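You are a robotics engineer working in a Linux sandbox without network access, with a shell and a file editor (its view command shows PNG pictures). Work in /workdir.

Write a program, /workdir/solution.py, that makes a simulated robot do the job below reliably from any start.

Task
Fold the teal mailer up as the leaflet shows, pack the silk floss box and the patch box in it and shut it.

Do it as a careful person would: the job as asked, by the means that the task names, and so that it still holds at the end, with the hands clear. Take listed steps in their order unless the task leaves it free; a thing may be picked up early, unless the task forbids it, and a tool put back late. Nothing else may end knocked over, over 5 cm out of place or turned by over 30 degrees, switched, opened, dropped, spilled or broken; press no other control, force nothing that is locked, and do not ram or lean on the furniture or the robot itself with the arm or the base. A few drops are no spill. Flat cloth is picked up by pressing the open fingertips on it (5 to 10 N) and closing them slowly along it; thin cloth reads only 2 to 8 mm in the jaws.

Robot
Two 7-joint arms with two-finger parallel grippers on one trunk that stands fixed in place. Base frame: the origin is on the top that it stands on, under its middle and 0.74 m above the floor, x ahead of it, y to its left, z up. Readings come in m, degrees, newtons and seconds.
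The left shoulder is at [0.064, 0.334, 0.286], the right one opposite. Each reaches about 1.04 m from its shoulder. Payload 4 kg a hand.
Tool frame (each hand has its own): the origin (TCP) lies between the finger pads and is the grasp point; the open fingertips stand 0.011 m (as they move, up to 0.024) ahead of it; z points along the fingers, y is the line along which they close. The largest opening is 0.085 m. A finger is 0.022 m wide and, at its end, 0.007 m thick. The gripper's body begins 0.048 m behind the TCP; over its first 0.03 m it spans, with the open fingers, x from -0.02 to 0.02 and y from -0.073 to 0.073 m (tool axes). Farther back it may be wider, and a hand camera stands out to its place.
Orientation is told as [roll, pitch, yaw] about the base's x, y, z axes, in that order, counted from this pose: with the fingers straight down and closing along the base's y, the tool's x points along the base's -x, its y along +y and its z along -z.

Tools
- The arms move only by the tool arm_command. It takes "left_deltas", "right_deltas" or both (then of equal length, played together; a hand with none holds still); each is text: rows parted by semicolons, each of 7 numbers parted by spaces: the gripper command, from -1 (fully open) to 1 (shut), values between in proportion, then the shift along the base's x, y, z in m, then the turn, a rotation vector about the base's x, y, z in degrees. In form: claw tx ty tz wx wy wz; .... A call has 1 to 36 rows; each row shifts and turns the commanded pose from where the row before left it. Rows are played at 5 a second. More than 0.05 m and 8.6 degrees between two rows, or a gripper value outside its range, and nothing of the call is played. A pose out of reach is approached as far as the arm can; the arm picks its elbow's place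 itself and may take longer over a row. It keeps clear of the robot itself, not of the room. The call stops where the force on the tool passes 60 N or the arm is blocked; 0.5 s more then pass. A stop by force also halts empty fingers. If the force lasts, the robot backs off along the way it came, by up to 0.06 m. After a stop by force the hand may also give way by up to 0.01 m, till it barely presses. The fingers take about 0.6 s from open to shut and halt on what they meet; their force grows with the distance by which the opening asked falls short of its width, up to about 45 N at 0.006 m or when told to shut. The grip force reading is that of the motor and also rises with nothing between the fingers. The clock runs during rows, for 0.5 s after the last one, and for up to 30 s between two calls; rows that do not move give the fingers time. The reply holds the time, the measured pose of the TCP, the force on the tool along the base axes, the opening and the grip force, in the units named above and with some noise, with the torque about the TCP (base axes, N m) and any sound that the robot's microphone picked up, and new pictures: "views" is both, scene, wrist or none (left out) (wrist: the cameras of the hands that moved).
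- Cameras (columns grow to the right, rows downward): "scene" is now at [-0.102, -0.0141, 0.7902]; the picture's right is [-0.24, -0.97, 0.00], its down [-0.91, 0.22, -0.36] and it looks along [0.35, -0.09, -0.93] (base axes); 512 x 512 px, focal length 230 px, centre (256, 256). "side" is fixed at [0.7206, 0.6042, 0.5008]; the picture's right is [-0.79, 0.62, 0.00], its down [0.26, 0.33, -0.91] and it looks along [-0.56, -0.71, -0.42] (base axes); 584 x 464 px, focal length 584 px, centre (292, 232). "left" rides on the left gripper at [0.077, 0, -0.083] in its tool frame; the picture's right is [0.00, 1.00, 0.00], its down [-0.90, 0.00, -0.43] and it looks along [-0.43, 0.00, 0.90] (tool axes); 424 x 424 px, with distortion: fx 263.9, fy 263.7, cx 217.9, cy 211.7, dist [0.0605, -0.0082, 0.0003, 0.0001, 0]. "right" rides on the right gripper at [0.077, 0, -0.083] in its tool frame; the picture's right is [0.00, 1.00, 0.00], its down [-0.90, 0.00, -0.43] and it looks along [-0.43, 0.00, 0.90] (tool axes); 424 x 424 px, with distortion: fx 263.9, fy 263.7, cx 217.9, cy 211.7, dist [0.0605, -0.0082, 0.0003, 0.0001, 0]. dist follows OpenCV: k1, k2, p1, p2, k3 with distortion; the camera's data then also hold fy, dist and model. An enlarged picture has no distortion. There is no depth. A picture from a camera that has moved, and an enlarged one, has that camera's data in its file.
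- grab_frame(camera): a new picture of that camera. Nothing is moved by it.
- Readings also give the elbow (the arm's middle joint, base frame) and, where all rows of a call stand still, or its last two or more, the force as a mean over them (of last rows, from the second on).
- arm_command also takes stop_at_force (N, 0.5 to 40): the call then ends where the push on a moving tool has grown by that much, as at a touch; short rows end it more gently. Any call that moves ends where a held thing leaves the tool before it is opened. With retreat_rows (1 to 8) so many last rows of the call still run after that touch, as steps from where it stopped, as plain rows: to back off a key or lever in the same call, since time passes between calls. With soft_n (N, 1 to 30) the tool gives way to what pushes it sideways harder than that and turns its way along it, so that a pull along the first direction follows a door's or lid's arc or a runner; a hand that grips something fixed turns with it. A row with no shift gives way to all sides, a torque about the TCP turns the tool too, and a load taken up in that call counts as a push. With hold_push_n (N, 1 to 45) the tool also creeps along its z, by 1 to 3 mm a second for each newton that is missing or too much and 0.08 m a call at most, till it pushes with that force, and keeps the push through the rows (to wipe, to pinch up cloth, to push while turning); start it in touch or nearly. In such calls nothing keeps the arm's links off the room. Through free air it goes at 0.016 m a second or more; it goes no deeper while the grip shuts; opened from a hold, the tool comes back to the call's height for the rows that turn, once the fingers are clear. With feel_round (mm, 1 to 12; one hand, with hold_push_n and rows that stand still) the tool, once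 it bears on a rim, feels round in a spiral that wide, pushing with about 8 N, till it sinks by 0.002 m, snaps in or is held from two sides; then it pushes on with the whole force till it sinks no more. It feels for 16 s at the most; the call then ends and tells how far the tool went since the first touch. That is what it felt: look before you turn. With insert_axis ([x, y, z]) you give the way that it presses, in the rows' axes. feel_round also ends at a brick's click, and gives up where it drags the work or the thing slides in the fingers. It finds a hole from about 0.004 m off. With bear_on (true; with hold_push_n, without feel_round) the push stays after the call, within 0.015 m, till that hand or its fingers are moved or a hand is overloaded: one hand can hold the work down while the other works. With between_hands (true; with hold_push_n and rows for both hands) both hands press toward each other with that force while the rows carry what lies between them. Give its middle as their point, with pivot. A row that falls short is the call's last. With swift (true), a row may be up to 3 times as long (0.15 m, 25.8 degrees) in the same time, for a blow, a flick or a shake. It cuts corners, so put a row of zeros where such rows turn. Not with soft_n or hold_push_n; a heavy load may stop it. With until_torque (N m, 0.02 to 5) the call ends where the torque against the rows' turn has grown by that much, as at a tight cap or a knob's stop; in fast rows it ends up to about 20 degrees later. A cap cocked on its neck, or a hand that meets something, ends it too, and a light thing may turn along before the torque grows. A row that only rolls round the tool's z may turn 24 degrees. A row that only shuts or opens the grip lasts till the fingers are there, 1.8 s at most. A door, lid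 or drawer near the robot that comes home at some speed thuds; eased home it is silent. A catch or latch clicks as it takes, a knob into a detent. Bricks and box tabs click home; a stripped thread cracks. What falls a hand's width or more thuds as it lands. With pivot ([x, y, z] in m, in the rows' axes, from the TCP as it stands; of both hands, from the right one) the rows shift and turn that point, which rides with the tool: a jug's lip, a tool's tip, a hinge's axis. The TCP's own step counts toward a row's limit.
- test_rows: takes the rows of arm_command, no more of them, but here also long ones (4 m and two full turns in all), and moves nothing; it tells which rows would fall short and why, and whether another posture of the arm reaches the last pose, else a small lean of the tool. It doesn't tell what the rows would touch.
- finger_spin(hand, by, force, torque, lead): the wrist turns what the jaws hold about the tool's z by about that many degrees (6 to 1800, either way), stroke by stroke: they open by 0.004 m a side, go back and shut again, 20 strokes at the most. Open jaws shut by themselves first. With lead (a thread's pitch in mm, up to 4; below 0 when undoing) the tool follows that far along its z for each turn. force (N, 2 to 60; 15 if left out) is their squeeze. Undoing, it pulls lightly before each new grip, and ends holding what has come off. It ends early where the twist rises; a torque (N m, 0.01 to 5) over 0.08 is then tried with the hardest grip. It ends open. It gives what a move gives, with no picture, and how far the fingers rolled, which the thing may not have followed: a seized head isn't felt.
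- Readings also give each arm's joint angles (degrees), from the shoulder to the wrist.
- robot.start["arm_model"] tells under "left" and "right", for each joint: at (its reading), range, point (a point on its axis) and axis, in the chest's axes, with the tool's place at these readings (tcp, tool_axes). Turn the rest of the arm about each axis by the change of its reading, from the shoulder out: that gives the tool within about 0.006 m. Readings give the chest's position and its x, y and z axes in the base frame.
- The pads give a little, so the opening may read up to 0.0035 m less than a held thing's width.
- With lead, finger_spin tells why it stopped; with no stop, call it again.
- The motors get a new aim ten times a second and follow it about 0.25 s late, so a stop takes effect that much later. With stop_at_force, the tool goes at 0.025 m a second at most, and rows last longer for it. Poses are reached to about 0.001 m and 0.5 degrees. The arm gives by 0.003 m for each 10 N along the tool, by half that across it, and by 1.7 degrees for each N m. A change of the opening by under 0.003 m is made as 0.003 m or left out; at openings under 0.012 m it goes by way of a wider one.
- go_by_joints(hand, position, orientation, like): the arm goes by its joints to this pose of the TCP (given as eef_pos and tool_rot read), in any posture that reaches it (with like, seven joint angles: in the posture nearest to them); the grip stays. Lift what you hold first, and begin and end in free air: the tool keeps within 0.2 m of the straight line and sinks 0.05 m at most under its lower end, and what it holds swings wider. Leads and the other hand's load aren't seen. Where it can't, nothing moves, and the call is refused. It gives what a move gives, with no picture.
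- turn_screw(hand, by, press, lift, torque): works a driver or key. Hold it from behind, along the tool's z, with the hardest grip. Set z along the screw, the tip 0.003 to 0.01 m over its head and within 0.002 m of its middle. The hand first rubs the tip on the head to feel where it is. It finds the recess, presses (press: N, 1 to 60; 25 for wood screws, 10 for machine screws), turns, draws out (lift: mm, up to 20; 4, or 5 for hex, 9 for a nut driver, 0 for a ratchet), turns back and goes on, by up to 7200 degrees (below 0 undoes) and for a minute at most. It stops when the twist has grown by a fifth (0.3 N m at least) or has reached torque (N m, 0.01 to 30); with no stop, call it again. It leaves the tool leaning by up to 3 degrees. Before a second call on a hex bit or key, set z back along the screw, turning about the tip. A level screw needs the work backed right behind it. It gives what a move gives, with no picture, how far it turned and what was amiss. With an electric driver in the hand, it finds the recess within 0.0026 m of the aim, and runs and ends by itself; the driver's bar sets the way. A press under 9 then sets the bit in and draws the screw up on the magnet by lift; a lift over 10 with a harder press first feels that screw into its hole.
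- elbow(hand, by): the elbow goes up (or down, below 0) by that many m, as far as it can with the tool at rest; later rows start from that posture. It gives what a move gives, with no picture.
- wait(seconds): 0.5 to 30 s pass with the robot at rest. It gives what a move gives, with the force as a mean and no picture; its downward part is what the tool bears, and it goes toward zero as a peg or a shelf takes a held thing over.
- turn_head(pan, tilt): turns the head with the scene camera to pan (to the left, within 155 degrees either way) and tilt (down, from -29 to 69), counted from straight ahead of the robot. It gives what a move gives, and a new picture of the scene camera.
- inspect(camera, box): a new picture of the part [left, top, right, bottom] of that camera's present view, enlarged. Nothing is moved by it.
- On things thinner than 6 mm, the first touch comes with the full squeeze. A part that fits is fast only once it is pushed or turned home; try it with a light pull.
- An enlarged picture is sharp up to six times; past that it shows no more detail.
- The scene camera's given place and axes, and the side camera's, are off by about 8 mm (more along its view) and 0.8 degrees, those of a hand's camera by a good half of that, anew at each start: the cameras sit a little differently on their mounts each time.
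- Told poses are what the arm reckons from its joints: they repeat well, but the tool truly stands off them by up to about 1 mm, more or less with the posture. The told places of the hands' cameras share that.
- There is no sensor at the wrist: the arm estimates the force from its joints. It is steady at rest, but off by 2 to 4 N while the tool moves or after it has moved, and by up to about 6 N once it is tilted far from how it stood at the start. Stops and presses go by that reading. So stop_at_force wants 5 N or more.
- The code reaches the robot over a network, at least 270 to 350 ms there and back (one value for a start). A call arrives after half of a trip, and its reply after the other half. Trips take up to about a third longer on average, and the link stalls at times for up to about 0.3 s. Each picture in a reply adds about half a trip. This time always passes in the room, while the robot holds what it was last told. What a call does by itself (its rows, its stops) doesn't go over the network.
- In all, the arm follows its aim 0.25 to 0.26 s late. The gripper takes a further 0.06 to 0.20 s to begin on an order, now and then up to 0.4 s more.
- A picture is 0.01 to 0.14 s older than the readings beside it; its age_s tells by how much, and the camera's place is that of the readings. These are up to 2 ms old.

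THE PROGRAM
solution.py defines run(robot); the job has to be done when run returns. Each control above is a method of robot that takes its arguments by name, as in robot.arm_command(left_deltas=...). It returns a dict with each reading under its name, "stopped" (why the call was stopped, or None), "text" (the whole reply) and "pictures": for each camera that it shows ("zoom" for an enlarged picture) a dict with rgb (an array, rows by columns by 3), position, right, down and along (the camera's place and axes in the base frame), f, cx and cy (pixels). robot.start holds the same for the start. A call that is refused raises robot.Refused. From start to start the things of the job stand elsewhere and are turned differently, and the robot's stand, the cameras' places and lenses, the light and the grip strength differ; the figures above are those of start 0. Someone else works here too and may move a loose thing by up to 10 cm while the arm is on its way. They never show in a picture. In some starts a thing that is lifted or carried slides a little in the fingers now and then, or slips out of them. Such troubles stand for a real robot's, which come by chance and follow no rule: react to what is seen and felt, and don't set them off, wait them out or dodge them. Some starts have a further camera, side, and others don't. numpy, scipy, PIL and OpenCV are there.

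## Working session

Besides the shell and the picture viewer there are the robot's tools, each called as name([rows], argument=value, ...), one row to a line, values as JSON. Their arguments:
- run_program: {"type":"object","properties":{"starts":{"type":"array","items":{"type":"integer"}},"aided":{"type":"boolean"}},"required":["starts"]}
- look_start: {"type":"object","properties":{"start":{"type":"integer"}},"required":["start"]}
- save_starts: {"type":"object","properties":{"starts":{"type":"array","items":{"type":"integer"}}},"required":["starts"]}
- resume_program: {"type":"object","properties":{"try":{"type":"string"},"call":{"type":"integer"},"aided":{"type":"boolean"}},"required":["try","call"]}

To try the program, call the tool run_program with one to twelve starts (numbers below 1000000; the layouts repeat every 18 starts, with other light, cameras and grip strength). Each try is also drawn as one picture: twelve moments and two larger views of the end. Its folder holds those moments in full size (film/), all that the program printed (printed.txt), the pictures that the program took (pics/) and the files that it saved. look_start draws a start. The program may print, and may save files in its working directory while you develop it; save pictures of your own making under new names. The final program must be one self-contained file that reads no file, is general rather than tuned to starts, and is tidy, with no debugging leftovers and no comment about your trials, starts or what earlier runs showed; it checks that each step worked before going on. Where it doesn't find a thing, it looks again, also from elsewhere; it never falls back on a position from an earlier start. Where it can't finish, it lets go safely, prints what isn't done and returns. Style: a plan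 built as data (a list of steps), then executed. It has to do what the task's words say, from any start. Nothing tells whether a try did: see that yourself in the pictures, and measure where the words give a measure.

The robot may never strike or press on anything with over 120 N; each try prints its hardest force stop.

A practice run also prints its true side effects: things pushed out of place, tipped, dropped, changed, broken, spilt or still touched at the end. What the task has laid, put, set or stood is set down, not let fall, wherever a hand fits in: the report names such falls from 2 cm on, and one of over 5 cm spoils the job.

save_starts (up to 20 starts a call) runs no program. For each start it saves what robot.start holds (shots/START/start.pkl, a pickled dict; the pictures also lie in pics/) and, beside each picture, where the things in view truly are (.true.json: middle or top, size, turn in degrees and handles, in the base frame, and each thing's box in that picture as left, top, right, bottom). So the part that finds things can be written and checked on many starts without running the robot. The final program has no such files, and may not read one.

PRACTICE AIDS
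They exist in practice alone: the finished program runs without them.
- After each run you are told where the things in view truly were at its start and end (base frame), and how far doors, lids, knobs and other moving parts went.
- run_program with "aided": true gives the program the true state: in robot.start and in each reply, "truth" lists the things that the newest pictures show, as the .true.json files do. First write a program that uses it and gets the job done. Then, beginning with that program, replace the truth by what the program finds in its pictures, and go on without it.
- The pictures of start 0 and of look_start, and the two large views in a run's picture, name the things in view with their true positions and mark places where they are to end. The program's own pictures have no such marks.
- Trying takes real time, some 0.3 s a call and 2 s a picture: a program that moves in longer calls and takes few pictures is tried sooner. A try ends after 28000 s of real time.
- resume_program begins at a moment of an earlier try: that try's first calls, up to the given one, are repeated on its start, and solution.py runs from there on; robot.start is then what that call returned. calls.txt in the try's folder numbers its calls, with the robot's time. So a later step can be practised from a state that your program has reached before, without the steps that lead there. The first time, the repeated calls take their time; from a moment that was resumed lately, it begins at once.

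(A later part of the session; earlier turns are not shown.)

```bash
cd /workdir; cat src/f_carry.py src/g_front.py src/h_side.py dev/steps.py dev/dry.py dev/mock.py mk.sh mkx.sh lg.sh last.sh show.py dev/x1.py dev/w.py
```

```text
# ---------------------------------------------------------------- drawing the mailer by its lid

SIDE_PLACES = {s: Mailer([0.19, -s * 0.03, 0], 90 - s * 30) for s in SIDES}


def pinch_pose(mailer, name, x, y, facing, gap, slant=0):
    """The hand astride a panel, from its free edge, with the fingertips at its point (x, y)."""
    R = mailer.placings()[name][0]
    normal, inward = facing * R[:, 2], -turn(slant * R[:, 2]) @ R @ PANELS[name].outward
    return tip_at(mailer.on(name, x, y), np.c_[cross(normal, inward), normal, inward], gap)


def mailer_room(job, mailer):
    """How well the mailer keeps off the robot and the furniture."""
    rig = job.rig
    reach = max(outline[:, 0].max() for outline in mailer.outlines().values())
    return min(clearance(mailer.spheres(), joined(POST, *(arm.base for arm in rig.arms.values()))),
               0.385 - reach)


def mailer_route(job, goal, straighter):
    """Places on the way to a goal, for the mailer to pass the post as widely as it can."""
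    mailer, spin = job.mailer, wrap(goal.yaw - job.mailer.yaw)
    way = goal.middle - mailer.middle
    shares = np.linspace(0, 1, int(max(abs(spin) / 8, norm(way) / 0.02)) + 3)
    routes = [[mailer.moved(mailer.middle + k ** delay * way + bulge * sin(180 * k) * X,
                            mailer.yaw + k * spin)
               .folded({"back": np.interp(k, (0, 1), (mailer.folds["back"], 93)),
                        "tuck": mailer.folds["tuck"] - (1 - k) * straighter}) for k in shares]
              for delay in (1, 2, 4) for bulge in (0, 0.02, -0.02)]
    return max(routes, key=lambda route: min(0.015, *(mailer_room(job, m) for m in route[1:-1])))


def draw_to(job, goal):
    """Take the standing lid by its tuck flap and slide the mailer to a place."""
    rig, routes = job.rig, [mailer_route(job, goal, straighter) for straighter in (0, 15)]
    busy = sorted(HANDS, key=lambda side: norm(rig.arms[side].pose.p - job.mailer.middle))
    for slant, route, side, facing in itertools.product((0, 12, -12, 24, -24), routes, busy, SIDES):
        grip = partial(pinch_pose, name="tuck", x=0, y=TUCK_END - 0.025, facing=facing, slant=slant)
        path = [grip(mailer, gap=0) for mailer in route]
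        before, after = (grip(mailer, gap=0.06) for mailer in (route[0], route[-1]))
        above = backed_off(before, 0.05)
        if can_follow(rig, side, [above] + path):
            print('draw',side,slant,round(min(mailer_room(job,m) for m in route),3)) #DBG
            rig.make_room(side, path, job.things())
            rig.go(side, above, job.things())
            rig.move(side, [before, path[0], path[0], path[0]])
            dbg(job,'pinched',side) #DBG
            rig.move(side, [shifted(pose, 0.005 * UP) for pose in path] + path[-1:], 0.015)
            dbg(job,'drawn',side) #DBG
            rig.withdraw(side, after.p - path[-1].p, after.gap)
            rig.withdraw(side, -0.05 * after.R[:, 2])
            job.mailer = route[-1]
            return
    raise Failure("no hand can draw the mailer to its place")


def right_front_wall(job):
    """Pinching the front wall in an upright hand stands it up straight."""
    rig, mailer = job.rig, job.mailer
    leaning = mailer.on("front", 0, -HALF_WIDTH - 0.04)
    for side, facing in itertools.product(HANDS, SIDES):
        R = attitude(facing * mailer.x, 4 * mailer.y)
        around = tip_at(flat(leaning) + 0.022 * UP, R, 0.045)
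        shut = tip_at(mailer.at(0, -HALF_WIDTH, 0.02), R)
        above = shifted(around, 0.06 * UP)
        if rig.fits(side, [above, around, shut], alone=True):
            rig.go(side, above, job.things())
            rig.move(side, [around])
            rig.move(side, [shut] * 4)
            dbg(job,'pinched',side) #DBG
            rig.withdraw(side, LEVEL, 0.035)
            rig.withdraw(side, 0.06 * UP)
            job.expect({"front": 88})
            return
    raise Failure("no hand can reach the front wall")


# ---------------------------------------------------------------- the front wall and the ears

def front_flap(mailer, x):
    return Flap(mailer.at(x, -HALF_WIDTH), -mailer.y, 0.056)


def lift_front_wall(job, s):
    mailer, x = job.mailer, s * 0.062
    flick(job, "front", front_flap(mailer, x),
          [mailer.at(x + dx, y, CARD) for dx in (0, 0.012, -0.012) for y in (0.0, 0.015)])


def crease_front_wall(job):
    mailer = job.mailer
    crease_wall(job, "front",
                ((sweep_path(flap, mailer.folds["front"], aside, 30),
                  [mailer.at(s * (0.035 + apart), y, CARD) for y in (0.018, 0.026)])
                 for apart in (0.03, 0.05, 0.07, 0.09) for s in SIDES
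                 for flap in [front_flap(mailer, s * 0.035)] for aside in asides(flap)[:3]),
                [mailer.folded({"front": angle}) for angle in (60, 90, 120, 150)])


def finger_points(R, gap=0.0, fingers=SIDES):
    """Points along the edges of the fingers, from the point between their tips."""
    backs = np.arange(0, 0.05, 0.004)
    thick = np.interp(backs, (0, 0.017, 0.03, 0.05), (PAD_THICKNESS, 0.007, 0.014, 0.031))
    return np.array([R @ [i * PAD_WIDTH / 2, j * (gap / 2 + out), -back] for i in SIDES
                     for j in fingers for back, out in [(0, 0), *zip(backs, thick)]])


def ear_path(mailer, name, first, last):
    """The shut fingertips push an ear round, till it nearly lies against its wall.

    On the way the hand's attitude goes from `first` to `last`."""
    wall_side, s = 1 if name[0] == "back ear" else -1, name[1]
    path = []
    for t in np.linspace(mailer.folds[name], 170, 15):
        R = turn(turn_between(first, last) * np.clip(t / 110, 0, 1)) @ first
        fingers = finger_points(R) + 0.014 * R[:, 2]
        now = mailer.folded({name: t})
        _, upward, inward = now.placings()[name][0].T
        lead = (fingers[fingers @ upward * wall_side < 0.013] @ inward).max()
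        touch = now.on(name, s * (EAR_X + 0.03), wall_side * (HALF_WIDTH + 0.03), -CARD / 2)
        path.append(tip_at(touch - lead * inward + 0.014 * R[:, 2], R))
    behind = shifted(path[0], 0.008 * wall_side * mailer.y)
    return [shifted(behind, 0.03 * s * mailer.x + 0.05 * UP),
            shifted(behind, 0.03 * s * mailer.x), behind] + path


def fold_ear(job, name):
    mailer, s = job.mailer, name[1]
    spots = [mailer.at(-s * x, y, CARD) for x in (0.045, 0.06) for y in (0, -0.015)]

    def toward(slant):
        return s * cos(slant) * mailer.x - sin(slant) * mailer.y

    if name[0] == "front ear":
        turns = [[attitude(toward(camera), amount * toward(60))] * 2
                 for amount in (0, 12) for camera in (0, 90)]
    else:
        turns = [(attitude(toward(10), 45 * toward(slant)), attitude(toward(80), 22 * toward(70)))
                 for slant in (30, 42, 54)]
    options = ((ear_path(mailer, name, first, last), spots) for first, last in turns)
    with holding(job, options, [mailer]) as (side, path):
        job.rig.move(side, path[:10], 0.015)
        job.rig.move(side, path[10:], 0.008)
        dbg(job,'peak',side) #DBG
        job.rig.move(side, path[-2:8:-1], 0.015)
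        job.rig.withdraw(side, 0.01 * s * mailer.x + 0.06 * UP)
        wall = PANELS[name].parent
        job.expect({name: 86, wall: min(mailer.folds[wall], 75)})


# ---------------------------------------------------------------- the side walls

def lift_inner_wall(job, s):
    mailer, y = job.mailer, -0.022
    flick(job, ("inner", s),
          Flap(mailer.at(s * (INNER_X - TOP / 2), y), s * mailer.x, INNER + TOP / 2),
          [mailer.at(s * x, y, CARD) for x in (0.12, 0.11, 0.10)])


def rolling_pose(mailer, s, outer, top, inner, along, lean, gap, aside):
    """The finger nearer the middle bears on the inner wall, so far along it from its crease."""
    now = mailer.folded({("outer", s): outer, ("top", s): top, ("inner", s): inner})
    R = turn(cross(UP, s * mailer.x) * lean) @ attitude(-mailer.y, aside)
    outward, _, inward = (now.placings()["inner", s][0] * [s, 1, 1]).T
    finger = -np.sign(R[:, 1] @ mailer.x * s)
    middle = finger * (gap + PAD_THICKNESS) / 2
    points = finger_points(R, gap, [finger]) - middle * R[:, 1]
    lead = (points[points @ outward < INNER - along + 0.002] @ inward).max()
    touch = now.on(("inner", s), s * (INNER_X + along), 0, -CARD / 2)
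    return tip_at(touch - lead * inward, R, gap, y=middle)


def roll_over_path(mailer, s, aside):
    bent = mailer.folds["inner", s]
    stages = ((0, 0, bent, 0.040, 30, 0), (10, 3, bent + 6, 0.036, 30, 0),
              (25, 6, bent + 13, 0.036, 30, 0), (40, 9, 40, 0.037, 30, 0),
              (58, 10, 42, 0.038, 30, 0), (78, 10, 42, 0.039, 25, 0),
              (58, 5, 30, 0.039, 30, 0), (32, 0, 15, 0.036, 33, 0), (30, 0, 15, 0.013, 35, 0),
              (30, 0, 15, 0.011, 35, 0.032), (55, 3, 26, 0.010, 25, 0.032),
              (75, 4, 28, 0.008, 12, 0.032), (91, 5, 30, 0.007, 5, 0.032),
              (92, 25, 35, 0.010, 5, 0.032), (92, 50, 38, 0.014, 0, 0.032),
              (92, 75, 42, 0.018, 0, 0.032), (91, 95, 46, 0.022, 0, 0.032),
              (91, 95, 60, 0.025, 0, 0.032))
    path = [above_table(rolling_pose(mailer, s, *stage, aside)) for stage in stages]
    return [shifted(path[0], 0.025 * s * mailer.x + up * UP) for up in (0.04, 0)] + path


def roll_side_wall(job, s):
    """Raise a side wall, roll the inner wall over the ears and push its tab into the floor."""
    rig, mailer = job.rig, job.mailer
    spots = [mailer.at(-s * x, y, CARD) for x in (0.055, 0.045) for y in (0, -0.015)]
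    if mailer.folds["outer", -s] > 80:
        spots = [mailer.at(-s * RIM_X, y, RIM_Z) for y in (0, -0.015)]
    options = ((roll_over_path(mailer, s, -aside * mailer.y), spots) for aside in (16, 22, 12))
    with holding(job, options, [mailer]) as (side, path):
        def astride(x, z, gap):
            return standing(mailer.at(s * x, 0, z), path[-1].R, gap)

        rig.move(side, path[:14], 0.012)
        dbg(job,'raised',side) #DBG
        for pose in path[14:]:
            rig.move(side, [pose], 0.008)
            dbg(job,'roll',side) #DBG
        for place in ((0.072, 0.016, 0.03), (0.076, 0.016, 0.022),
                      (0.079, 0.016, 0.016), (0.081, 0.008, 0.0125), (0.086, 0.006, 0.0125)):
            rig.move(side, [astride(*place)] * 2, 0.003)
            dbg(job,'close %s'%(place,),side) #DBG
        rig.withdraw(side, LEVEL, 0.03)
        rig.withdraw(side, 0.07 * UP)
        dbg(job,'open',side) #DBG
        rig.move(side, [astride(0.079, 0.075, 0)] * 2)
        rig.move(side, [astride(0.079, 0.050, 0)] * 2, 0.004)
        dbg(job,'pressed',side) #DBG
        rig.withdraw(side, 0.04 * UP)
        job.expect({(name, s): 90 for name in ("outer", "top", "inner", "front ear", "back ear")})


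def all_steps(s):
    P=partial
    return [('slide',lambda job: slide_blank(job,[BLANK_PLACES[s]],back_wall_has_room)),('tuck',lift_tuck),('swing',swing_lid_up),('back',crease_back_wall),
     ('draw1',P(draw_to,goal=SIDE_PLACES[s])),('flick front',P(lift_front_wall,s=s)),('front',crease_front_wall),
     ('be1',P(fold_ear,name=('back ear',s))),('fe1',P(fold_ear,name=('front ear',s))),('draw2',P(draw_to,goal=SIDE_PLACES[-s])),
     ('be2',P(fold_ear,name=('back ear',-s))),('fe2',P(fold_ear,name=('front ear',-s))),('right front',right_front_wall),('right back',P(draw_to,goal=SIDE_PLACES[-s])),
     ('inner2',P(lift_inner_wall,s=-s)),('roll2',P(roll_side_wall,s=-s)),('draw3',P(draw_to,goal=SIDE_PLACES[s])),
     ('inner1',P(lift_inner_wall,s=s)),('roll1',P(roll_side_wall,s=s))]+more_steps(s)
def more_steps(s): return []
def go(robot,first,last=None,s=None,folds=None):
    job=Job(robot)
    if folds: job.expect(folds)
    m=job.look()
    if s is None: s=min(SIDES,key=lambda s:distance_left(complex(*m.at(*BALANCE)[:2]),m.yaw,BLANK_PLACES[s]))
    steps=all_steps(s); names=[n for n,_ in steps]
    for name,f in steps[names.index(first):names.index(last)+1 if last else None]:
        print('==',name,job.robot.n); f(job); job.look(); dbg(job,'done')
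import sys,time; sys.path.insert(0,'.'); sys.path.insert(0,'dev')
import solution as S, builtins
from solution import *
print=S.print=builtins.print
from mock import Mock,audit
Mock.wait=lambda s,seconds: dict(s.r)
class Dry(Job):
    def __init__(s,n,mailer=None):
        s.m=Mock(n); s.robot=Spy(s.m); s.rig=Rig(s.robot); s.boxes={}; s.mailer=mailer or s.robot.mailer(); s.report=audit(s,s.m,vars(S))
    def look(s):
        rig=s.rig
        for side in sorted(HANDS,key=lambda side:-rig.arms[side].pose.p[2]): rig.go(side,rig.arms[side].watching,s.things())
        return s.mailer
S.dbg=lambda *a:None
def dry(first,last,s,mailer=None,n=9):
    job=Dry(n,mailer); job.look()
    steps=all_steps(s); names=[n for n,_ in steps]
    for name,f in steps[names.index(first):names.index(last)+1 if last else None]:
        t=time.time(); f(job); job.look(); print('==',name,'%.1fs'%(time.time()-t),job.report())
    return job
import pickle,glob,json,numpy as np
from scipy.spatial.transform import Rotation as Rot
class Mock:
    class Refused(Exception): pass
    def __init__(s,n):
        s.start=pickle.load(open(f'/workdir/shots/{n}/start.pkl','rb')); T={}
        for f in glob.glob(f'/workdir/shots/{n}/pics/*.true.json'):
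            for t in json.load(open(f))['things']: T[t['name']]=t
        s.start['truth']=list(T.values()); s.r=dict(s.start); s.r['text']=''; s.r['truth']=[]; s.hook=None
    def arm_command(s,views=None,**k):
        for h in('left','right'):
            if h+'_deltas' not in k: continue
            a=np.array([[float(v) for v in r.split()] for r in k[h+'_deltas'].split(';')])
            assert len(a)<=36 and np.linalg.norm(a[:,1:4],axis=1).max()<=0.05 and np.linalg.norm(a[:,4:],axis=1).max()<=8.6 and abs(a[:,0]).max()<=1
            for r in a:
                s.r[h+'_eef_pos']=s.r[h+'_eef_pos']+r[1:4]; s.r[h+'_finger_gap']=(1-r[0])*0.0425
                s.r[h+'_tool_rot']=(Rot.from_rotvec(r[4:],degrees=True)*Rot.from_euler('xyz',s.r[h+'_tool_rot'],degrees=True)).as_euler('xyz',degrees=True)
                if s.hook: s.hook(h)
            s.r['time']+=0.2*len(a)+0.85
        return dict(s.r)
    def inspect(s,**k): return dict(s.r)
    def grab_frame(s,**k): return dict(s.r)
def audit(job,m,G):
    rig=job.rig; worst={'slack':(99,),'room':(99,)}
    def pose(h): return G['Pose'](np.array(m.r[h+'_eef_pos']),Rot.from_euler('xyz',m.r[h+'_tool_rot'],degrees=True).as_matrix()@G['POINTING_DOWN'],m.r[h+'_finger_gap'])
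    def hook(h):
        a=rig.arms[h]; p=pose(h); j=list(m.r[h+'_joint angles']); j[6]=a.sign*a.roll(p); m.r[h+'_joint angles']=j
        worst['slack']=min(worst['slack'],(round(a.slack(p),1),h,job.robot.n,tuple(p.p.round(3).tolist())))
        worst['room']=min(worst['room'],(round(float(a.room(p,rig.obstacles(h))),3),h,job.robot.n,tuple(p.p.round(3).tolist())))
    m.hook=hook
    def report():
        r=str(worst).replace('np.float64',''); worst.update(slack=(99,),room=(99,)); return r
    return report
(cat src/*.py dev/steps.py; echo "def run(robot):"; echo "    $1") > solution.py
(cat src/*.py dev/steps.py dev/$1.py; echo "def run(robot):"; echo "    ${2:-exp(robot)}") > solution.py
sh last.sh 400 | sed 's/tuck=[0-9]*?* //; s/ *slack.*//; s/?//g' | cut -c1-${1:-220}
d=$(ls -d runs/* | tail -1); echo $d; cat $d/log.txt | cut -c1-${1:-260}
import cv2,numpy as np,glob,sys
# usage: show.py [run] pattern  cols size [indices]
a=sys.argv[1:]
run=sorted(glob.glob('runs/*'))[-1] if a[0]=='-' else glob.glob('runs/%s*'%a[0])[0]
fs=sorted(glob.glob(run+'/'+a[1])); cols=int(a[2]); S=int(a[3])
if len(a)>4: fs=eval('fs[%s]'%a[4]) if ':' in a[4] else [fs[int(i)] for i in a[4].split(',')]
ims=[]
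for f in fs:
    im=cv2.imread(f); h,w=im.shape[:2]
    if not ims: H=int(S*h/w)
    im=cv2.resize(im,(S,H),interpolation=cv2.INTER_AREA if S<w else cv2.INTER_CUBIC)
    im=(255*(im/255.)**0.75).astype(np.uint8)
    cv2.putText(im,f.split('/')[-1][:-4],(4,14),0,0.5,(0,255,255),1); ims.append(im)
while len(ims)%cols: ims.append(ims[0]*0)
cv2.imwrite('v/a.png',np.vstack([np.hstack(ims[i:i+cols]) for i in range(0,len(ims),cols)]))
print(len(fs))
def exp(robot):
    job=Job(robot); job.expect(dict(back=88,tuck=25)); m=job.look(); rig=job.rig; job.peek=0.35
    def mk(aside,h,pre,angle=12):
        f=lambda a,u: flap_pose(flap,a,u,0,asides(flap)[aside])
        return [f(flap.length+0.012,0.03),f(flap.length+0.012,h)]+[f((flap.length-pre)*cos(t),(flap.length-0.55*pre)*sin(t)+h) for t in np.linspace(0,angle,4)]
    for x,aside in ((-0.065,0),(-0.035,2),(-0.035,4)):
        m=job.mailer=job.robot.mailer().folded(dict(back=88,tuck=25)); flap=front_flap(m,x)
        spots=[m.at(x+dx,y,CARD) for dx in (0,-0.012) for y in (0,0.015)]
        r=pair_up(job,[(mk(aside,0,0.008,40),spots)],[m])
        print(x,aside,r and (r[0],m.axes.T@(tip_of(r[2])-m.middle),m.axes.T@r[2].R[:,2]))
        if not r: continue
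        side,_,hold=r
        rig.go(OTHER[side], shifted(hold, 0.03 * UP), job.things()); rig.press(OTHER[side], hold)
        print('holder',rig.reading[OTHER[side]+'_contact_force'],rig.lag(OTHER[side]))
        for v in itertools.product([aside],(0.0008,-0.0005,-0.002,-0.0035),(0.005,0.009)):
            flap=front_flap(job.robot.mailer(),x)
            path=mk(*v)
            if not rig.fits(side,path,room=-0.003): print('no fit',v); continue
            rig.travel(side,path[0],job.things()); rig.move(side,path[1:2],0.01); rig.move(side,path[2:3]*2,0.005)
            l=m.axes.T@rig.lag(side)*1e3
            rig.move(side,path[3:],0.01); job.robot.zoom('side',flap.crease+0.05*flap.outward,0.2)
            print(v,l.round(1),'front',job.robot.T['front wall']['now'],job.robot.n-job.robot.seen['front wall'],(m.axes.T@rig.lag(side)*1e3).round(1),job.robot.T['teal mailer']['centre'])
            rig.withdraw(side,0.02*flap.outward)
        rig.travel(side, rig.arms[side].watching, job.things()); rig.withdraw(OTHER[side], 0.04 * UP); job.look()
from dry import *
m=SIDE_PLACES[1].folded({('inner',1):26})
for p in roll_over_path(m,1,LEVEL): print((m.axes.T@(tip_of(p)-m.middle)).round(4),p.gap)
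```

```bash
cd /workdir; cat src/e_push.py; ls old runs
```

```text
# ---------------------------------------------------------------- sliding the flat blank

BALANCE = np.array([0.0, 0.055, 0.0])       # where the flat blank's weight acts
GYRATION = 0.125                            # mean lever of its friction on the table
FREE_STRIP = (-0.07, 0.36)                  # depths of the table that the blank may cover
DRAG_YIELD = 0.55                           # how much of a pressed fingertip's way it follows
# Places on the right half of the rim where a fingertip can push: x, y, the inward direction
# and how far from it the push may point without slipping.
PUSH_PLACES = (
    (0.03, -0.1035, 90, 18), (0.06, -0.1035, 90, 18), (0.085, -0.1015, 90, 15),
    (0.1227, -0.068, 180, 18), (0.1227, -0.0487, 135, 45), (0.16, -0.0434, 90, 18),
    (0.183, -0.0424, 90, 18), (0.2007, -0.024, 180, 15), (0.2007, 0.024, 180, 15),
    (0.183, 0.0424, 270, 18), (0.16, 0.0434, 270, 18), (0.1227, 0.0487, 225, 45),
    (0.1227, 0.068, 180, 15), (0.1193, 0.158, 180, 12), (0.10, 0.178, 251, 18),
    (0.067, 0.215, 180, 18), (0.03, 0.2455, 270, 18), (0.0, 0.2455, 270, 18))
Push = namedtuple("Push", "point inward direction length shift spin")


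def blank_pushes():
    """Every push, with the shift of the balance point and the spin that follow from it."""
    pushes = []
    for (x, y, inward, spread), s in itertools.product(PUSH_PLACES, SIDES):
        point, mirror = np.array([s * x, y, 0.0]), [s, 1, 1]
        for slant in np.linspace(-spread, spread, 3 if spread < 30 else 7):
            force = heading(inward + slant) * mirror
            rate = cross(point - BALANCE, force)[2] / GYRATION ** 2
            velocity = force + rate * cross(UP, point - BALANCE)
            for length in (0.015, 0.03, 0.05, 0.08, 0.12, 0.17):
                spin = np.degrees(rate * length / norm(velocity))
                if length < 0.09 or abs(spin) > 170 * length:
                    shift = turn(spin / 2 * UP) @ force * length / norm(velocity)
                    pushes.append(Push(point, heading(inward) * mirror, unit(velocity), length,
                                       shift * np.sinc(spin / 360), spin))
    for azimuth, length in itertools.product(range(0, 360, 15), (0.015, 0.03, 0.05, 0.075)):
        way = heading(azimuth)
        pushes.append(Push(BALANCE, None, way, length / DRAG_YIELD, length * way, 0.0))
    return pushes


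def after_push(mailer, push, share=1.0):
    yaw = mailer.yaw + share * push.spin
    shift = (turn((share - 1) * push.spin / 2 * UP) @ push.shift * share
             * np.sinc(share * push.spin / 360) / np.sinc(push.spin / 360))
    return mailer.moved(mailer.at(*(BALANCE + shift)) - turn(yaw * UP) @ BALANCE, yaw)


def distance_left(places, yaws, goal):
    """How far poses of the blank (balance point as a complex number, yaw) are from a goal."""
    return np.hypot(abs(places - complex(*goal.at(*BALANCE)[:2])), 0.0035 * wrap(yaws - goal.yaw))


def ranked_pushes(mailer, goal):
    """The pushes, best first, each judged together with the best one that could follow it."""
    pushes = blank_pushes()
    shifts = np.array([complex(*push.shift[:2]) for push in pushes])
    spins = np.array([push.spin for push in pushes])
    points = np.array([complex(*(push.point - BALANCE)[:2]) for push in pushes])
    rim = (np.vstack([panel.outline for panel in PANELS.values()]) - BALANCE) @ [1, 1j, 0]

    def outside(places, yaws):
        depths = (places[:, None] + np.exp(1j * np.radians(yaws))[:, None] * rim).real
        return (np.maximum(FREE_STRIP[0] - depths.min(1), 0)
                + np.maximum(depths.max(1) - FREE_STRIP[1], 0))

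    place, facing = complex(*mailer.at(*BALANCE)[:2]), complex(*mailer.x[:2])
    places, yaws = place + shifts * facing, mailer.yaw + spins
    facings = np.exp(1j * np.radians(yaws))[:, None]
    behind_post = ((places[:, None] + facings * points).real < 0.11) & (spins != 0)
    second = (distance_left(places[:, None] + facings * shifts, yaws[:, None] + spins, goal)
              + behind_post).min(1)
    first = distance_left(places, yaws, goal)
    cost = (np.minimum(first, 0.5 * first + 0.5 * second + 0.006) + 0.15 * abs(spins) * 0.0035
            + 2 * np.maximum(outside(places, yaws),
                             0.5 * outside((place + places) / 2, mailer.yaw + spins / 2)))
    return [pushes[i] for i in np.argsort(cost)
            if pushes[i].inward is None or mailer.at(*pushes[i].point)[0] > 0.09][:200]


def leans_to_try(amounts=(18, 32)):
    return [LEVEL] + [amount * heading(azimuth) for amount in amounts
                      for azimuth in (0, 45, -45, 90, -90, 135, -135)]


def pushing_path(mailer, push, facing, lean):
    """A shut hand comes down beside the rim, then goes along with the blank that it pushes."""
    path = []
    for share in np.linspace(0, 1, int(push.length / 0.03) + 2):
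        now = after_push(mailer, push, share)
        inward = now.axes @ push.inward
        R = attitude(facing * inward, lean)
        corners = tip_corners(R)
        drop = corners[:, 2].min()
        lead = (corners[corners[:, 2] < drop + 0.0025] @ inward).max()
        path.append(tip_at(now.at(*push.point) - lead * inward - drop * UP, R))
    beside = shifted(path[0], -0.022 * mailer.axes @ push.inward)
    return [shifted(beside, 0.04 * UP), beside] + path


def dragging_path(mailer, push, facing, lean):
    """A shut hand presses on the blank, ahead of the post, and draws it along."""
    way = mailer.axes @ push.direction * push.length
    spots = [mailer.at(x, y, CARD) - 0.2 * way
             for x in (-0.075, -0.04, 0, 0.04, 0.075) for y in np.arange(-0.06, 0.16, 0.03)]
    spot = min(spots, key=lambda p: norm(p + way / 2 - [0.18, 0, 0]))
    down = standing(spot, attitude(facing * Y + 0.5 * X, lean))
    return [shifted(down, by) for by in (0.04 * UP, 0.004 * UP, -0.004 * UP, way - 0.004 * UP)]


def push_once(job, goal):
    rig, mailer, things = job.rig, job.mailer, job.things()
    busy = sorted(HANDS, key=lambda side: norm(rig.arms[side].pose.p - mailer.middle))
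    for push in ranked_pushes(mailer, goal):
        make_path = dragging_path if push.inward is None else pushing_path
        for lean, side, facing in itertools.product(leans_to_try(), busy, SIDES):
            path = make_path(mailer, push, facing, lean)
            rolls = [rig.arms[side].roll(pose) for pose in path]
            if np.ptp(rolls) < 120 and rig.fits(side, path, things, room=0.012, alone=True):
                rig.make_room(side, path, things)
                rig.go(side, path[0], things)
                rig.move(side, path[1:], 0.012)
                job.mailer = after_push(mailer, push)
                rig.withdraw(side, 0.05 * UP - 0.004 * job.mailer.axes @ push.direction)
                print('PUSH',side,push.inward is None,*push.point[:2],*push.direction[:2].round(3),round(push.length,3),*lean[:2].round(),*mailer.middle[:2],mailer.yaw,*job.mailer.middle[:2].round(3),round(job.mailer.yaw)) #DBG
                return
    raise Failure("no hand can push the blank")


def slide_blank(job, goals, is_placed):
    """Push the flat blank about till it lies where it can be worked on."""
    mailer = job.look()
    goal = min(goals, key=lambda goal: distance_left(
        complex(*mailer.at(*BALANCE)[:2]), mailer.yaw, goal))
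    for _ in range(20):
        dbg(job,'slide') #DBG
        if is_placed(job):
            return
        push_once(job, goal)
        job.look()
    raise Failure("the blank did not come to its place")


old:
src1

runs:
002_start12
003_start4
004_start4
005_start4
006_start4
007_start4
008_start4
009_start4
010_start4
011_start4
012_start1
013_start1
014_start1
015_start4
016_start4
017_start4
018_start4
019_start4
020_start1
021_start9
022_start9
023_start9
024_start9
025_start9
026_start4
027_start9
028_start9
029_start9
030_start9
031_start9
032_start9
033_start9
034_start9
035_start9
036_start9
037_start9
038_start9
039_start9
040_start9
041_start9
042_start9
043_start9
044_start9
045_start9
046_start9
047_start9
048_start9
049_start9
050_start9
051_start9
052_start9
053_start9
054_start9
055_start0
055_start1
055_start2
055_start3
055_start4
055_start5
056_start9
057_start9
058_start9
059_start9
060_start9
061_start9
062_start9
063_start9
064_start9
065_start9
066_start9
067_start9
```

```bash
cd /workdir; for r in 065 066 067; do echo RUN $r; cat runs/${r}_start9/log.txt | sed 's/tuck=[0-9]*?* //; s/ *slack.*//; s/?//g' | grep -A22 -E "== roll2" | cut -c1-200; done; echo RUN 050; cat runs/050_start9/log.txt | cut -c1-220 | tail -32
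```

```text
RUN 065
== roll2 153
hold right [-0.0465  0.0099  0.0081] [-0.41  0.14 -0.9 ] [ 0.8 -0.5 -0.4] work [ 0.2195 -0.      0.0433] [-0.25 -0.43 -0.87]
[160 554s] raised: front=90 back=87 fe+=91 be+=87 o+=75 t+=4 i+=31 fe-=82 be-=85 | [0.188, -0.032, 0.002] 60  lag [ 1.2 -0.5  0.1] gap 0.0000
[162 556s] roll: front=90 back=87 fe+=91 be+=90 o+=90 t+=5 i+=34 fe-=81 be-=85 | [0.188, -0.032, 0.002] 60  lag [ 0.6 -0.8 -0.3] gap 0.0000
[164 558s] roll: front=90 back=87 fe+=91 be+=90 o+=90 t+=13 i+=50 fe-=81 be-=85 | [0.188, -0.032, 0.002] 60  lag [ 1.3 -1.   1.1] gap 0.0149
[166 560s] roll: front=90 back=87 fe+=91 be+=90 o+=90 t+=21 i+=59 fe-=81 be-=85 | [0.188, -0.032, 0.002] 60  lag [ 1.8 -1.1  2.7] gap 0.0235
[168 562s] roll: front=90 back=86 fe+=91 be+=90 o+=90 t+=23 i+=74 fe-=81 be-=85 | [0.188, -0.032, 0.002] 60  lag [ 1.3 -0.8  3.2] gap 0.0240
[170 563s] roll: front=90 back=86 fe+=91 be+=90 o+=90 t+=25 i+=93 fe-=81 be-=85 | [0.188, -0.032, 0.002] 60  lag [ 0.6 -0.8  2.9] gap 0.0240
[172 564s] roll: front=90 back=86 fe+=91 be+=88 o+=83 t+=22 i+=108 fe-=81 be-=85 | [0.188, -0.032, 0.002] 60  lag [-0.3 -1.   1.6] gap 0.0240
[174 568s] close (0.072, 0.035, 0.03): front=90 back=87 fe+=89 be+=89 o+=87 t+=20 i+=122 fe-=81 be-=85 | [0.186, -0.032, 0.002] 61  lag [ 3.6 -0.2  3.6] gap 0.0300
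[176 570s] close (0.072, 0.016, 0.03): front=90 back=87 lid=2 fe+=90 be+=90 o+=90 t+=21 i+=136 fe-=81 be-=85 | [0.185, -0.032, 0.002] 62  lag [ 2.5 -1.1  3.5] gap 0.0300
[178 573s] close (0.076, 0.016, 0.022): front=90 back=87 lid=2 fe+=90 be+=90 o+=90 t+=31 i+=132 fe-=81 be-=85 | [0.184, -0.032, 0.002] 62  lag [-0.9 -0.6  1.9] gap 0.0227
[180 574s] close (0.079, 0.016, 0.016): front=90 back=87 lid=2 fe+=90 be+=90 o+=91 t+=42 i+=128 fe-=81 be-=85 | [0.185, -0.032, 0.002] 62  lag [-2.7 -0.7  0.7] gap 0.0167
[182 577s] close (0.081, 0.008, 0.0125): front=90 back=87 lid=2 fe+=90 be+=90 o+=91 t+=54 i+=124 fe-=81 be-=85 | [0.185, -0.031, 0.002] 62  lag [-2.4 -1.5  1.2] gap 0.0132
[184 579s] close (0.086, 0.006, 0.0125): front=90 back=87 lid=2 fe+=90 be+=90 o+=90 t+=58 i+=121 fe-=81 be-=85 | [0.185, -0.031, 0.002] 62  lag [-4.2 -1.5  1.6] gap 0.0135
[187 582s] open: front=90 back=87 fe+=89 be+=86 o+=52 t+=29 i+=77 fe-=81 be-=85 | [0.185, -0.03, 0.002] 62  lag [ 0.6 -0.2  0.1] gap 0.0297
[190 587s] pressed: front=90 back=86 fe+=89 be+=86 o+=51 t+=32 i+=90 fe-=81 be-=85 | [0.185, -0.031, 0.002] 62  lag [ 0.7 -1.   8.9] gap 0.0000
[192 589s] worked: front=90 back=87 fe+=89 be+=85 o+=50 t+=29 i+=77 fe-=81 be-=85 | [0.186, -0.031, 0.002] 62  lag [ 0.7 -0.2 -0.4] gap 0.0000
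[198 596s] done: front=90 back=87 fe+=89 be+=85 o+=50 t+=29 i+=77 fe-=81 be-=85 | [0.186, -0.031, 0.002] 62  
== draw3 198
draw right 0 0.059
[201 604s] pinched: front=90 back=92 lid=2 fe+=89 be+=88 o+=50 t+=29 i+=77 fe-=81 be-=85 | [0.187, -0.032, 0.002] 62  lag [ 0.1 -0.5  0.7] gap 0.0027
[203 608s] drawn: front=90 back=90 fe+=89 be+=86 o+=50 t+=29 i+=77 fe-=81 be-=85 | [0.197, 0.033, 0.002] 120  lag [-0.3 -0.1  0.8] gap 0.0027
RUN 066
== roll2 7
hold right [-0.0465  0.0099  0.0081] [-0.41  0.14 -0.9 ] [ 0.8 -0.5 -0.4] work [ 0.2195 -0.      0.0433] [-0.25 -0.43 -0.87]
[14 558s] raised: front=90 back=87 fe+=91 be+=90 o+=90 t+=6 i+=34 fe-=82 be-=85 | [0.188, -0.032, 0.002] 60  lag [-0.1 -0.4  0.4] gap 0.0321
[16 560s] roll: front=90 back=87 fe+=91 be+=90 o+=90 t+=10 i+=40 fe-=81 be-=85 | [0.188, -0.032, 0.002] 60  lag [0.9 0.4 0.4] gap 0.0324
[18 562s] roll: front=90 back=87 fe+=91 be+=90 o+=90 t+=14 i+=51 fe-=81 be-=85 | [0.188, -0.032, 0.002] 60  lag [1.1 0.4 2.4] gap 0.0332
[20 564s] roll: front=90 back=85 fe+=91 be+=89 o+=87 t+=14 i+=68 fe-=81 be-=85 | [0.187, -0.032, 0.002] 60  lag [ 2.6 -0.6  5. ] gap 0.0343
[22 566s] roll: front=90 back=85 lid=2 fe+=91 be+=88 o+=82 t+=8 i+=96 fe-=81 be-=85 | [0.187, -0.032, 0.002] 60  lag [ 2.2 -0.4  4.5] gap 0.0359
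[24 568s] roll: front=90 back=85 lid=2 fe+=91 be+=88 o+=80 t+=8 i+=104 fe-=81 be-=85 | [0.187, -0.032, 0.002] 60  lag [ 0.8 -0.9  5.2] gap 0.0367
[26 571s] close (0.072, 0.016, 0.03): front=90 back=85 lid=2 fe+=91 be+=89 o+=87 i+=134 fe-=81 be-=85 | [0.187, -0.032, 0.002] 60  lag [ 4.5 -1.1  8.2] gap 0.0365
[28 573s] close (0.076, 0.016, 0.022): front=90 back=85 lid=2 fe+=91 be+=89 o+=86 t+=-4 i+=134 fe-=81 be-=85 | [0.187, -0.032, 0.002] 60  lag [ 1.8 -0.8  5.9] gap 0.0359
[30 575s] close (0.079, 0.016, 0.016): front=90 back=85 lid=2 fe+=91 be+=89 o+=86 t+=-3 i+=132 fe-=81 be-=85 | [0.187, -0.032, 0.002] 60  lag [-0.7 -0.8  5.7] gap 0.0359
[32 577s] close (0.081, 0.008, 0.0125): front=90 back=85 lid=2 fe+=91 be+=89 o+=85 i+=130 fe-=81 be-=85 | [0.187, -0.032, 0.001] 60  lag [-2.2 -0.9 13.2] gap 0.0365
[34 579s] close (0.086, 0.006, 0.0125): front=90 back=85 lid=2 fe+=90 be+=88 o+=85 t+=4 i+=125 fe-=81 be-=85 | [0.187, -0.032, 0.001] 60  lag [-6.7 -1.2 15. ] gap 0.0367
   ! 36 ['stopped in row 3 (left hand): the held thing left the tool; the commanded pose is now the measured one']
   holder [3.7, 0.6, 4.2] [0.0011 0.0002 0.0082]
   holder [5.3, -2.7, 25.6] [0.001  0.0002 0.0076]
[39 586s] open: front=90 back=86 fe+=90 be+=85 o+=50 i+=77 fe-=81 be-=85 | [0.187, -0.033, 0.002] 60  lag [ 0.7  0.3 -0.5] gap 0.0300
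   ! 41 ['stopped in row 6 (left hand): the held thing left the tool; the commanded pose is now the measured one']
   holder [3.8, 0.1, 4.2] [0.0013 0.0002 0.0081]
   holder [5.7, -2.2, 25.2] [0.0012 0.0002 0.0076]
[44 592s] pressed: front=90 back=85 fe+=90 be+=85 o+=25 t+=5 i+=122 fe-=81 be-=85 | [0.186, -0.033, 0.002] 60  lag [ 0.3 -0.6  1.5] gap 0.0000
[46 594s] worked: front=90 back=85 fe+=90 be+=85 o+=38 i+=77 fe-=81 be-=85 | [0.186, -0.033, 0.002] 60  lag [ 0.7 -0.   0.2] gap 0.0000
[52 602s] done: front=90 back=85 fe+=90 be+=85 o+=38 i+=77 fe-=81 be-=85 | [0.186, -0.033, 0.002] 60  
RUN 067
== roll2 7
hold right [-0.0439  0.0099  0.0081] [-0.35  0.27 -0.9 ] [ 0.8 -0.4 -0.4] work [ 0.2222 -0.      0.046 ] [-0.48 -0.28 -0.83]
[15 560s] raised: front=90 back=86 fe+=91 be+=90 o+=90 t+=5 i+=32 fe-=70 be-=85 | [0.189, -0.032, 0.002] 60  lag [0.2 0.7 0.9] gap 0.0316
[17 562s] roll: front=90 back=86 fe+=91 be+=90 o+=90 t+=8 i+=38 fe-=70 be-=85 | [0.189, -0.032, 0.002] 60  lag [0.9 0.2 0.9] gap 0.0324
[19 564s] roll: front=90 back=86 fe+=91 be+=90 o+=90 t+=13 i+=50 fe-=70 be-=85 | [0.189, -0.032, 0.002] 60  lag [0.3 0.6 1.6] gap 0.0332
[21 566s] roll: front=90 back=86 fe+=91 be+=89 o+=89 t+=14 i+=66 fe-=70 be-=85 | [0.189, -0.032, 0.002] 60  lag [-1.3  1.2  3. ] gap 0.0348
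[23 568s] roll: front=90 back=86 fe+=91 be+=89 o+=86 t+=7 i+=91 fe-=70 be-=85 | [0.189, -0.032, 0.002] 60  lag [-0.7  0.8  3.5] gap 0.0359
[25 569s] roll: front=90 back=86 fe+=91 be+=88 o+=84 t+=7 i+=100 fe-=70 be-=85 | [0.189, -0.032, 0.002] 60  lag [-0.6  0.6  4.1] gap 0.0373
[27 573s] close (0.072, 0.016, 0.03): front=90 back=86 fe+=91 be+=90 o+=90 t+=8 i+=121 fe-=70 be-=85 | [0.189, -0.032, 0.002] 60  lag [2.5 0.9 6.7] gap 0.0367
[29 575s] close (0.076, 0.016, 0.022): front=90 back=86 fe+=91 be+=89 o+=90 i+=139 fe-=70 be-=85 | [0.189, -0.032, 0.002] 60  lag [-0.2  0.9  5.6] gap 0.0356
[31 576s] close (0.079, 0.016, 0.016): front=90 back=86 fe+=89 be+=89 o+=89 t+=2 i+=139 fe-=70 be-=85 | [0.189, -0.032, 0.002] 60  lag [-2.8  0.8  5.3] gap 0.0356
[33 579s] close (0.081, 0.008, 0.0125): front=90 back=86 fe+=89 be+=89 o+=89 t+=2 i+=139 fe-=70 be-=85 | [0.189, -0.032, 0.001] 60  lag [-4.6  0.5 13. ] gap 0.0356
[35 580s] close (0.086, 0.006, 0.0125): front=90 back=86 fe+=89 be+=89 o+=89 t+=5 i+=136 fe-=70 be-=85 | [0.189, -0.032, 0.001] 60  lag [-9.2  0.3 14.7] gap 0.0359
   ! 37 ['stopped in row 3 (left hand): the held thing left the tool; the commanded pose is now the measured one']
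   holder [2.5, -0.8, 2.0] [-0.0012  0.0009  0.0084]
   holder [1.2, -0.4, 24.3] [-0.0012  0.0007  0.008 ]
[40 587s] open: front=90 back=86 fe+=89 be+=85 o+=51 i+=82 fe-=70 be-=85 | [0.189, -0.033, 0.002] 60  lag [0.2 0.2 0.2] gap 0.0297
[43 591s] pressed: front=90 back=87 fe+=89 be+=87 o+=37 t+=4 i+=120 fe-=70 be-=85 | [0.189, -0.033, 0.002] 60  lag [-0.5 -0.5  8.7] gap 0.0000
   ! 44 ['stopped in row 3 (left hand): the held thing left the tool; the commanded pose is now the measured one']
   holder [2.1, -0.7, 2.5] [-0.001   0.0003  0.0085]
   holder [1.0, -2.6, 28.5] [-0.001   0.0005  0.0079]
[47 596s] worked: front=90 back=87 fe+=89 be+=85 o+=37 i+=81 fe-=70 be-=85 | [0.189, -0.033, 0.002] 60  lag [-0.4  0.  -0.3] gap 0.0000
[53 604s] done: front=90 back=86 fe+=89 be+=85 o+=45 i+=81 fe-=70 be-=85 | [0.189, -0.033, 0.002] 60  
RUN 050
[1 299s] start: front=64.3 back=63.5 fe+=-13.3 fe-=88.9 be-=88.7 o-=88.7 t-=90.6 i-=67.4 | [0.177, 0.03, 0.002] 116  
[2 301s] x 0.072 z 0.030 g 0.030 F [-1. -1.  1.] grip 0: front=64.3 back=63.5 fe+=-13.3 fe-=88.2 be-=88.1 o-=87.6 t-=86.7 i-=58.7 | [0.177, 0.03, 0.002] 116  lag [-0.1 -0.2 -0.4] gap 0.0308 slack 11 room 0.003
[3 304s] x 0.072 z 0.015 g 0.030 F [-0. -0.  1.] grip 1: front=64.3 back=63.5 fe+=-13.3 fe-=88.4 be-=88.4 o-=88.1 t-=90.9 i-=64.7 | [0.177, 0.03, 0.002] 116  lag [ 0.3  0.2 -0.6] gap 0.0308 slack 8 room -0.000
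[4 305s] x 0.076 z 0.016 g 0.022 F [ 2. -0.  1.] grip 2: front=64.4 back=63.5 fe+=-13.1 fe-=88.6 be-=88.6 o-=88.4 t-=90.5 i-=73.2 | [0.178, 0.029, 0.002] 116  lag [-0.1 -0.2 -0.5] gap 0.0224 slack 8 room 0.003
   ! 5 ['stopped in row 3 (right hand): the held thing left the tool; the commanded pose is now the measured one']
[6 309s] x 0.079 z 0.018 g 0.016 F [-0. -0. -0.] grip 0: front=65.4 back=63.6 fe+=-13.0 fe-=89.1 be-=89.1 o-=89.5 t-=70.0 i-=108.6 | [0.177, 0.03, 0.002] 116  lag [0.  0.3 0.4] gap 0.0157 slack 9 room 0.006
[7 310s] x 0.082 z 0.020 g 0.013 F [-1.  0.  0.] grip 0: front=65.4 back=63.6 fe+=-13.0 fe-=89.2 be-=89.2 o-=89.5 t-=69.9 i-=108.6 | [0.177, 0.03, 0.002] 116  lag [0.2 0.  0.3] gap 0.0127 slack 9 room 0.009
0
[8 312s] open: front=65.4 back=63.6 fe+=-13.0 fe-=89.2 be-=89.2 o-=89.5 t-=69.9 i-=108.6 | [0.177, 0.03, 0.002] 116  lag [-0.  -0.1 -0.1] gap 0.0348 slack 9 room 0.008
[10 319s] wait: front=65.4 back=63.6 fe+=-13.0 fe-=83.3 be-=83.9 o-=55.5 t-=51.2 i-=63.4 | [0.177, 0.03, 0.002] 116  
[11 325s] wait: front=65.4 back=63.6 fe+=-13.0 fe-=83.3 be-=83.9 o-=55.5 t-=51.2 i-=63.4 | [0.177, 0.03, 0.002] 116  
[12 331s] wait: front=65.4 back=63.6 fe+=-13.0 fe-=83.3 be-=83.9 o-=55.5 t-=51.2 i-=63.4 | [0.177, 0.03, 0.002] 116  
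```

```bash
cd /workdir; ls runs/067_start9/pics | tail -40 | head -30; python3 show.py 067 'pics/*zoom.png' 3 520 -19:-13; python3 dev/w.py
```

```text
303_zoom.json
303_zoom.png
304_zoom.json
304_zoom.png
311_side.json
311_side.png
312_zoom.json
312_zoom.png
314_zoom.json
314_zoom.png
316_zoom.json
316_zoom.png
319_zoom.json
319_zoom.png
321_zoom.json
321_zoom.png
323_zoom.json
323_zoom.png
325_zoom.json
325_zoom.png
327_zoom.json
327_zoom.png
329_zoom.json
329_zoom.png
331_zoom.json
331_zoom.png
333_zoom.json
333_zoom.png
338_zoom.json
338_zoom.png
6
[0.2195 0.     0.0434] 0
[0.2195 0.     0.0033] 0
[0.1945 0.     0.0033] 0
[0.1824 0.     0.0282] 0
[0.1585 0.     0.0604] 0
[0.1375 0.     0.0789] 0
[ 0.1078 -0.      0.0915] 0
[0.0743 0.     0.0943] 0
[ 0.1199 -0.      0.0937] 0
[0.1719 0.     0.0527] 0
[0.1752 0.     0.0154] 0
[0.1869 0.     0.0129] 0.032
[0.1446 0.     0.0552] 0.032
[0.1183 0.     0.0679] 0.032
[ 0.0984 -0.      0.071 ] 0.032
[0.0888 0.     0.0696] 0.032
[0.0803 0.     0.064 ] 0.032
[ 0.076  -0.      0.0534] 0.032
[0.0777 0.     0.0423] 0.032
[ 0.0804 -0.      0.0362] 0.032
```

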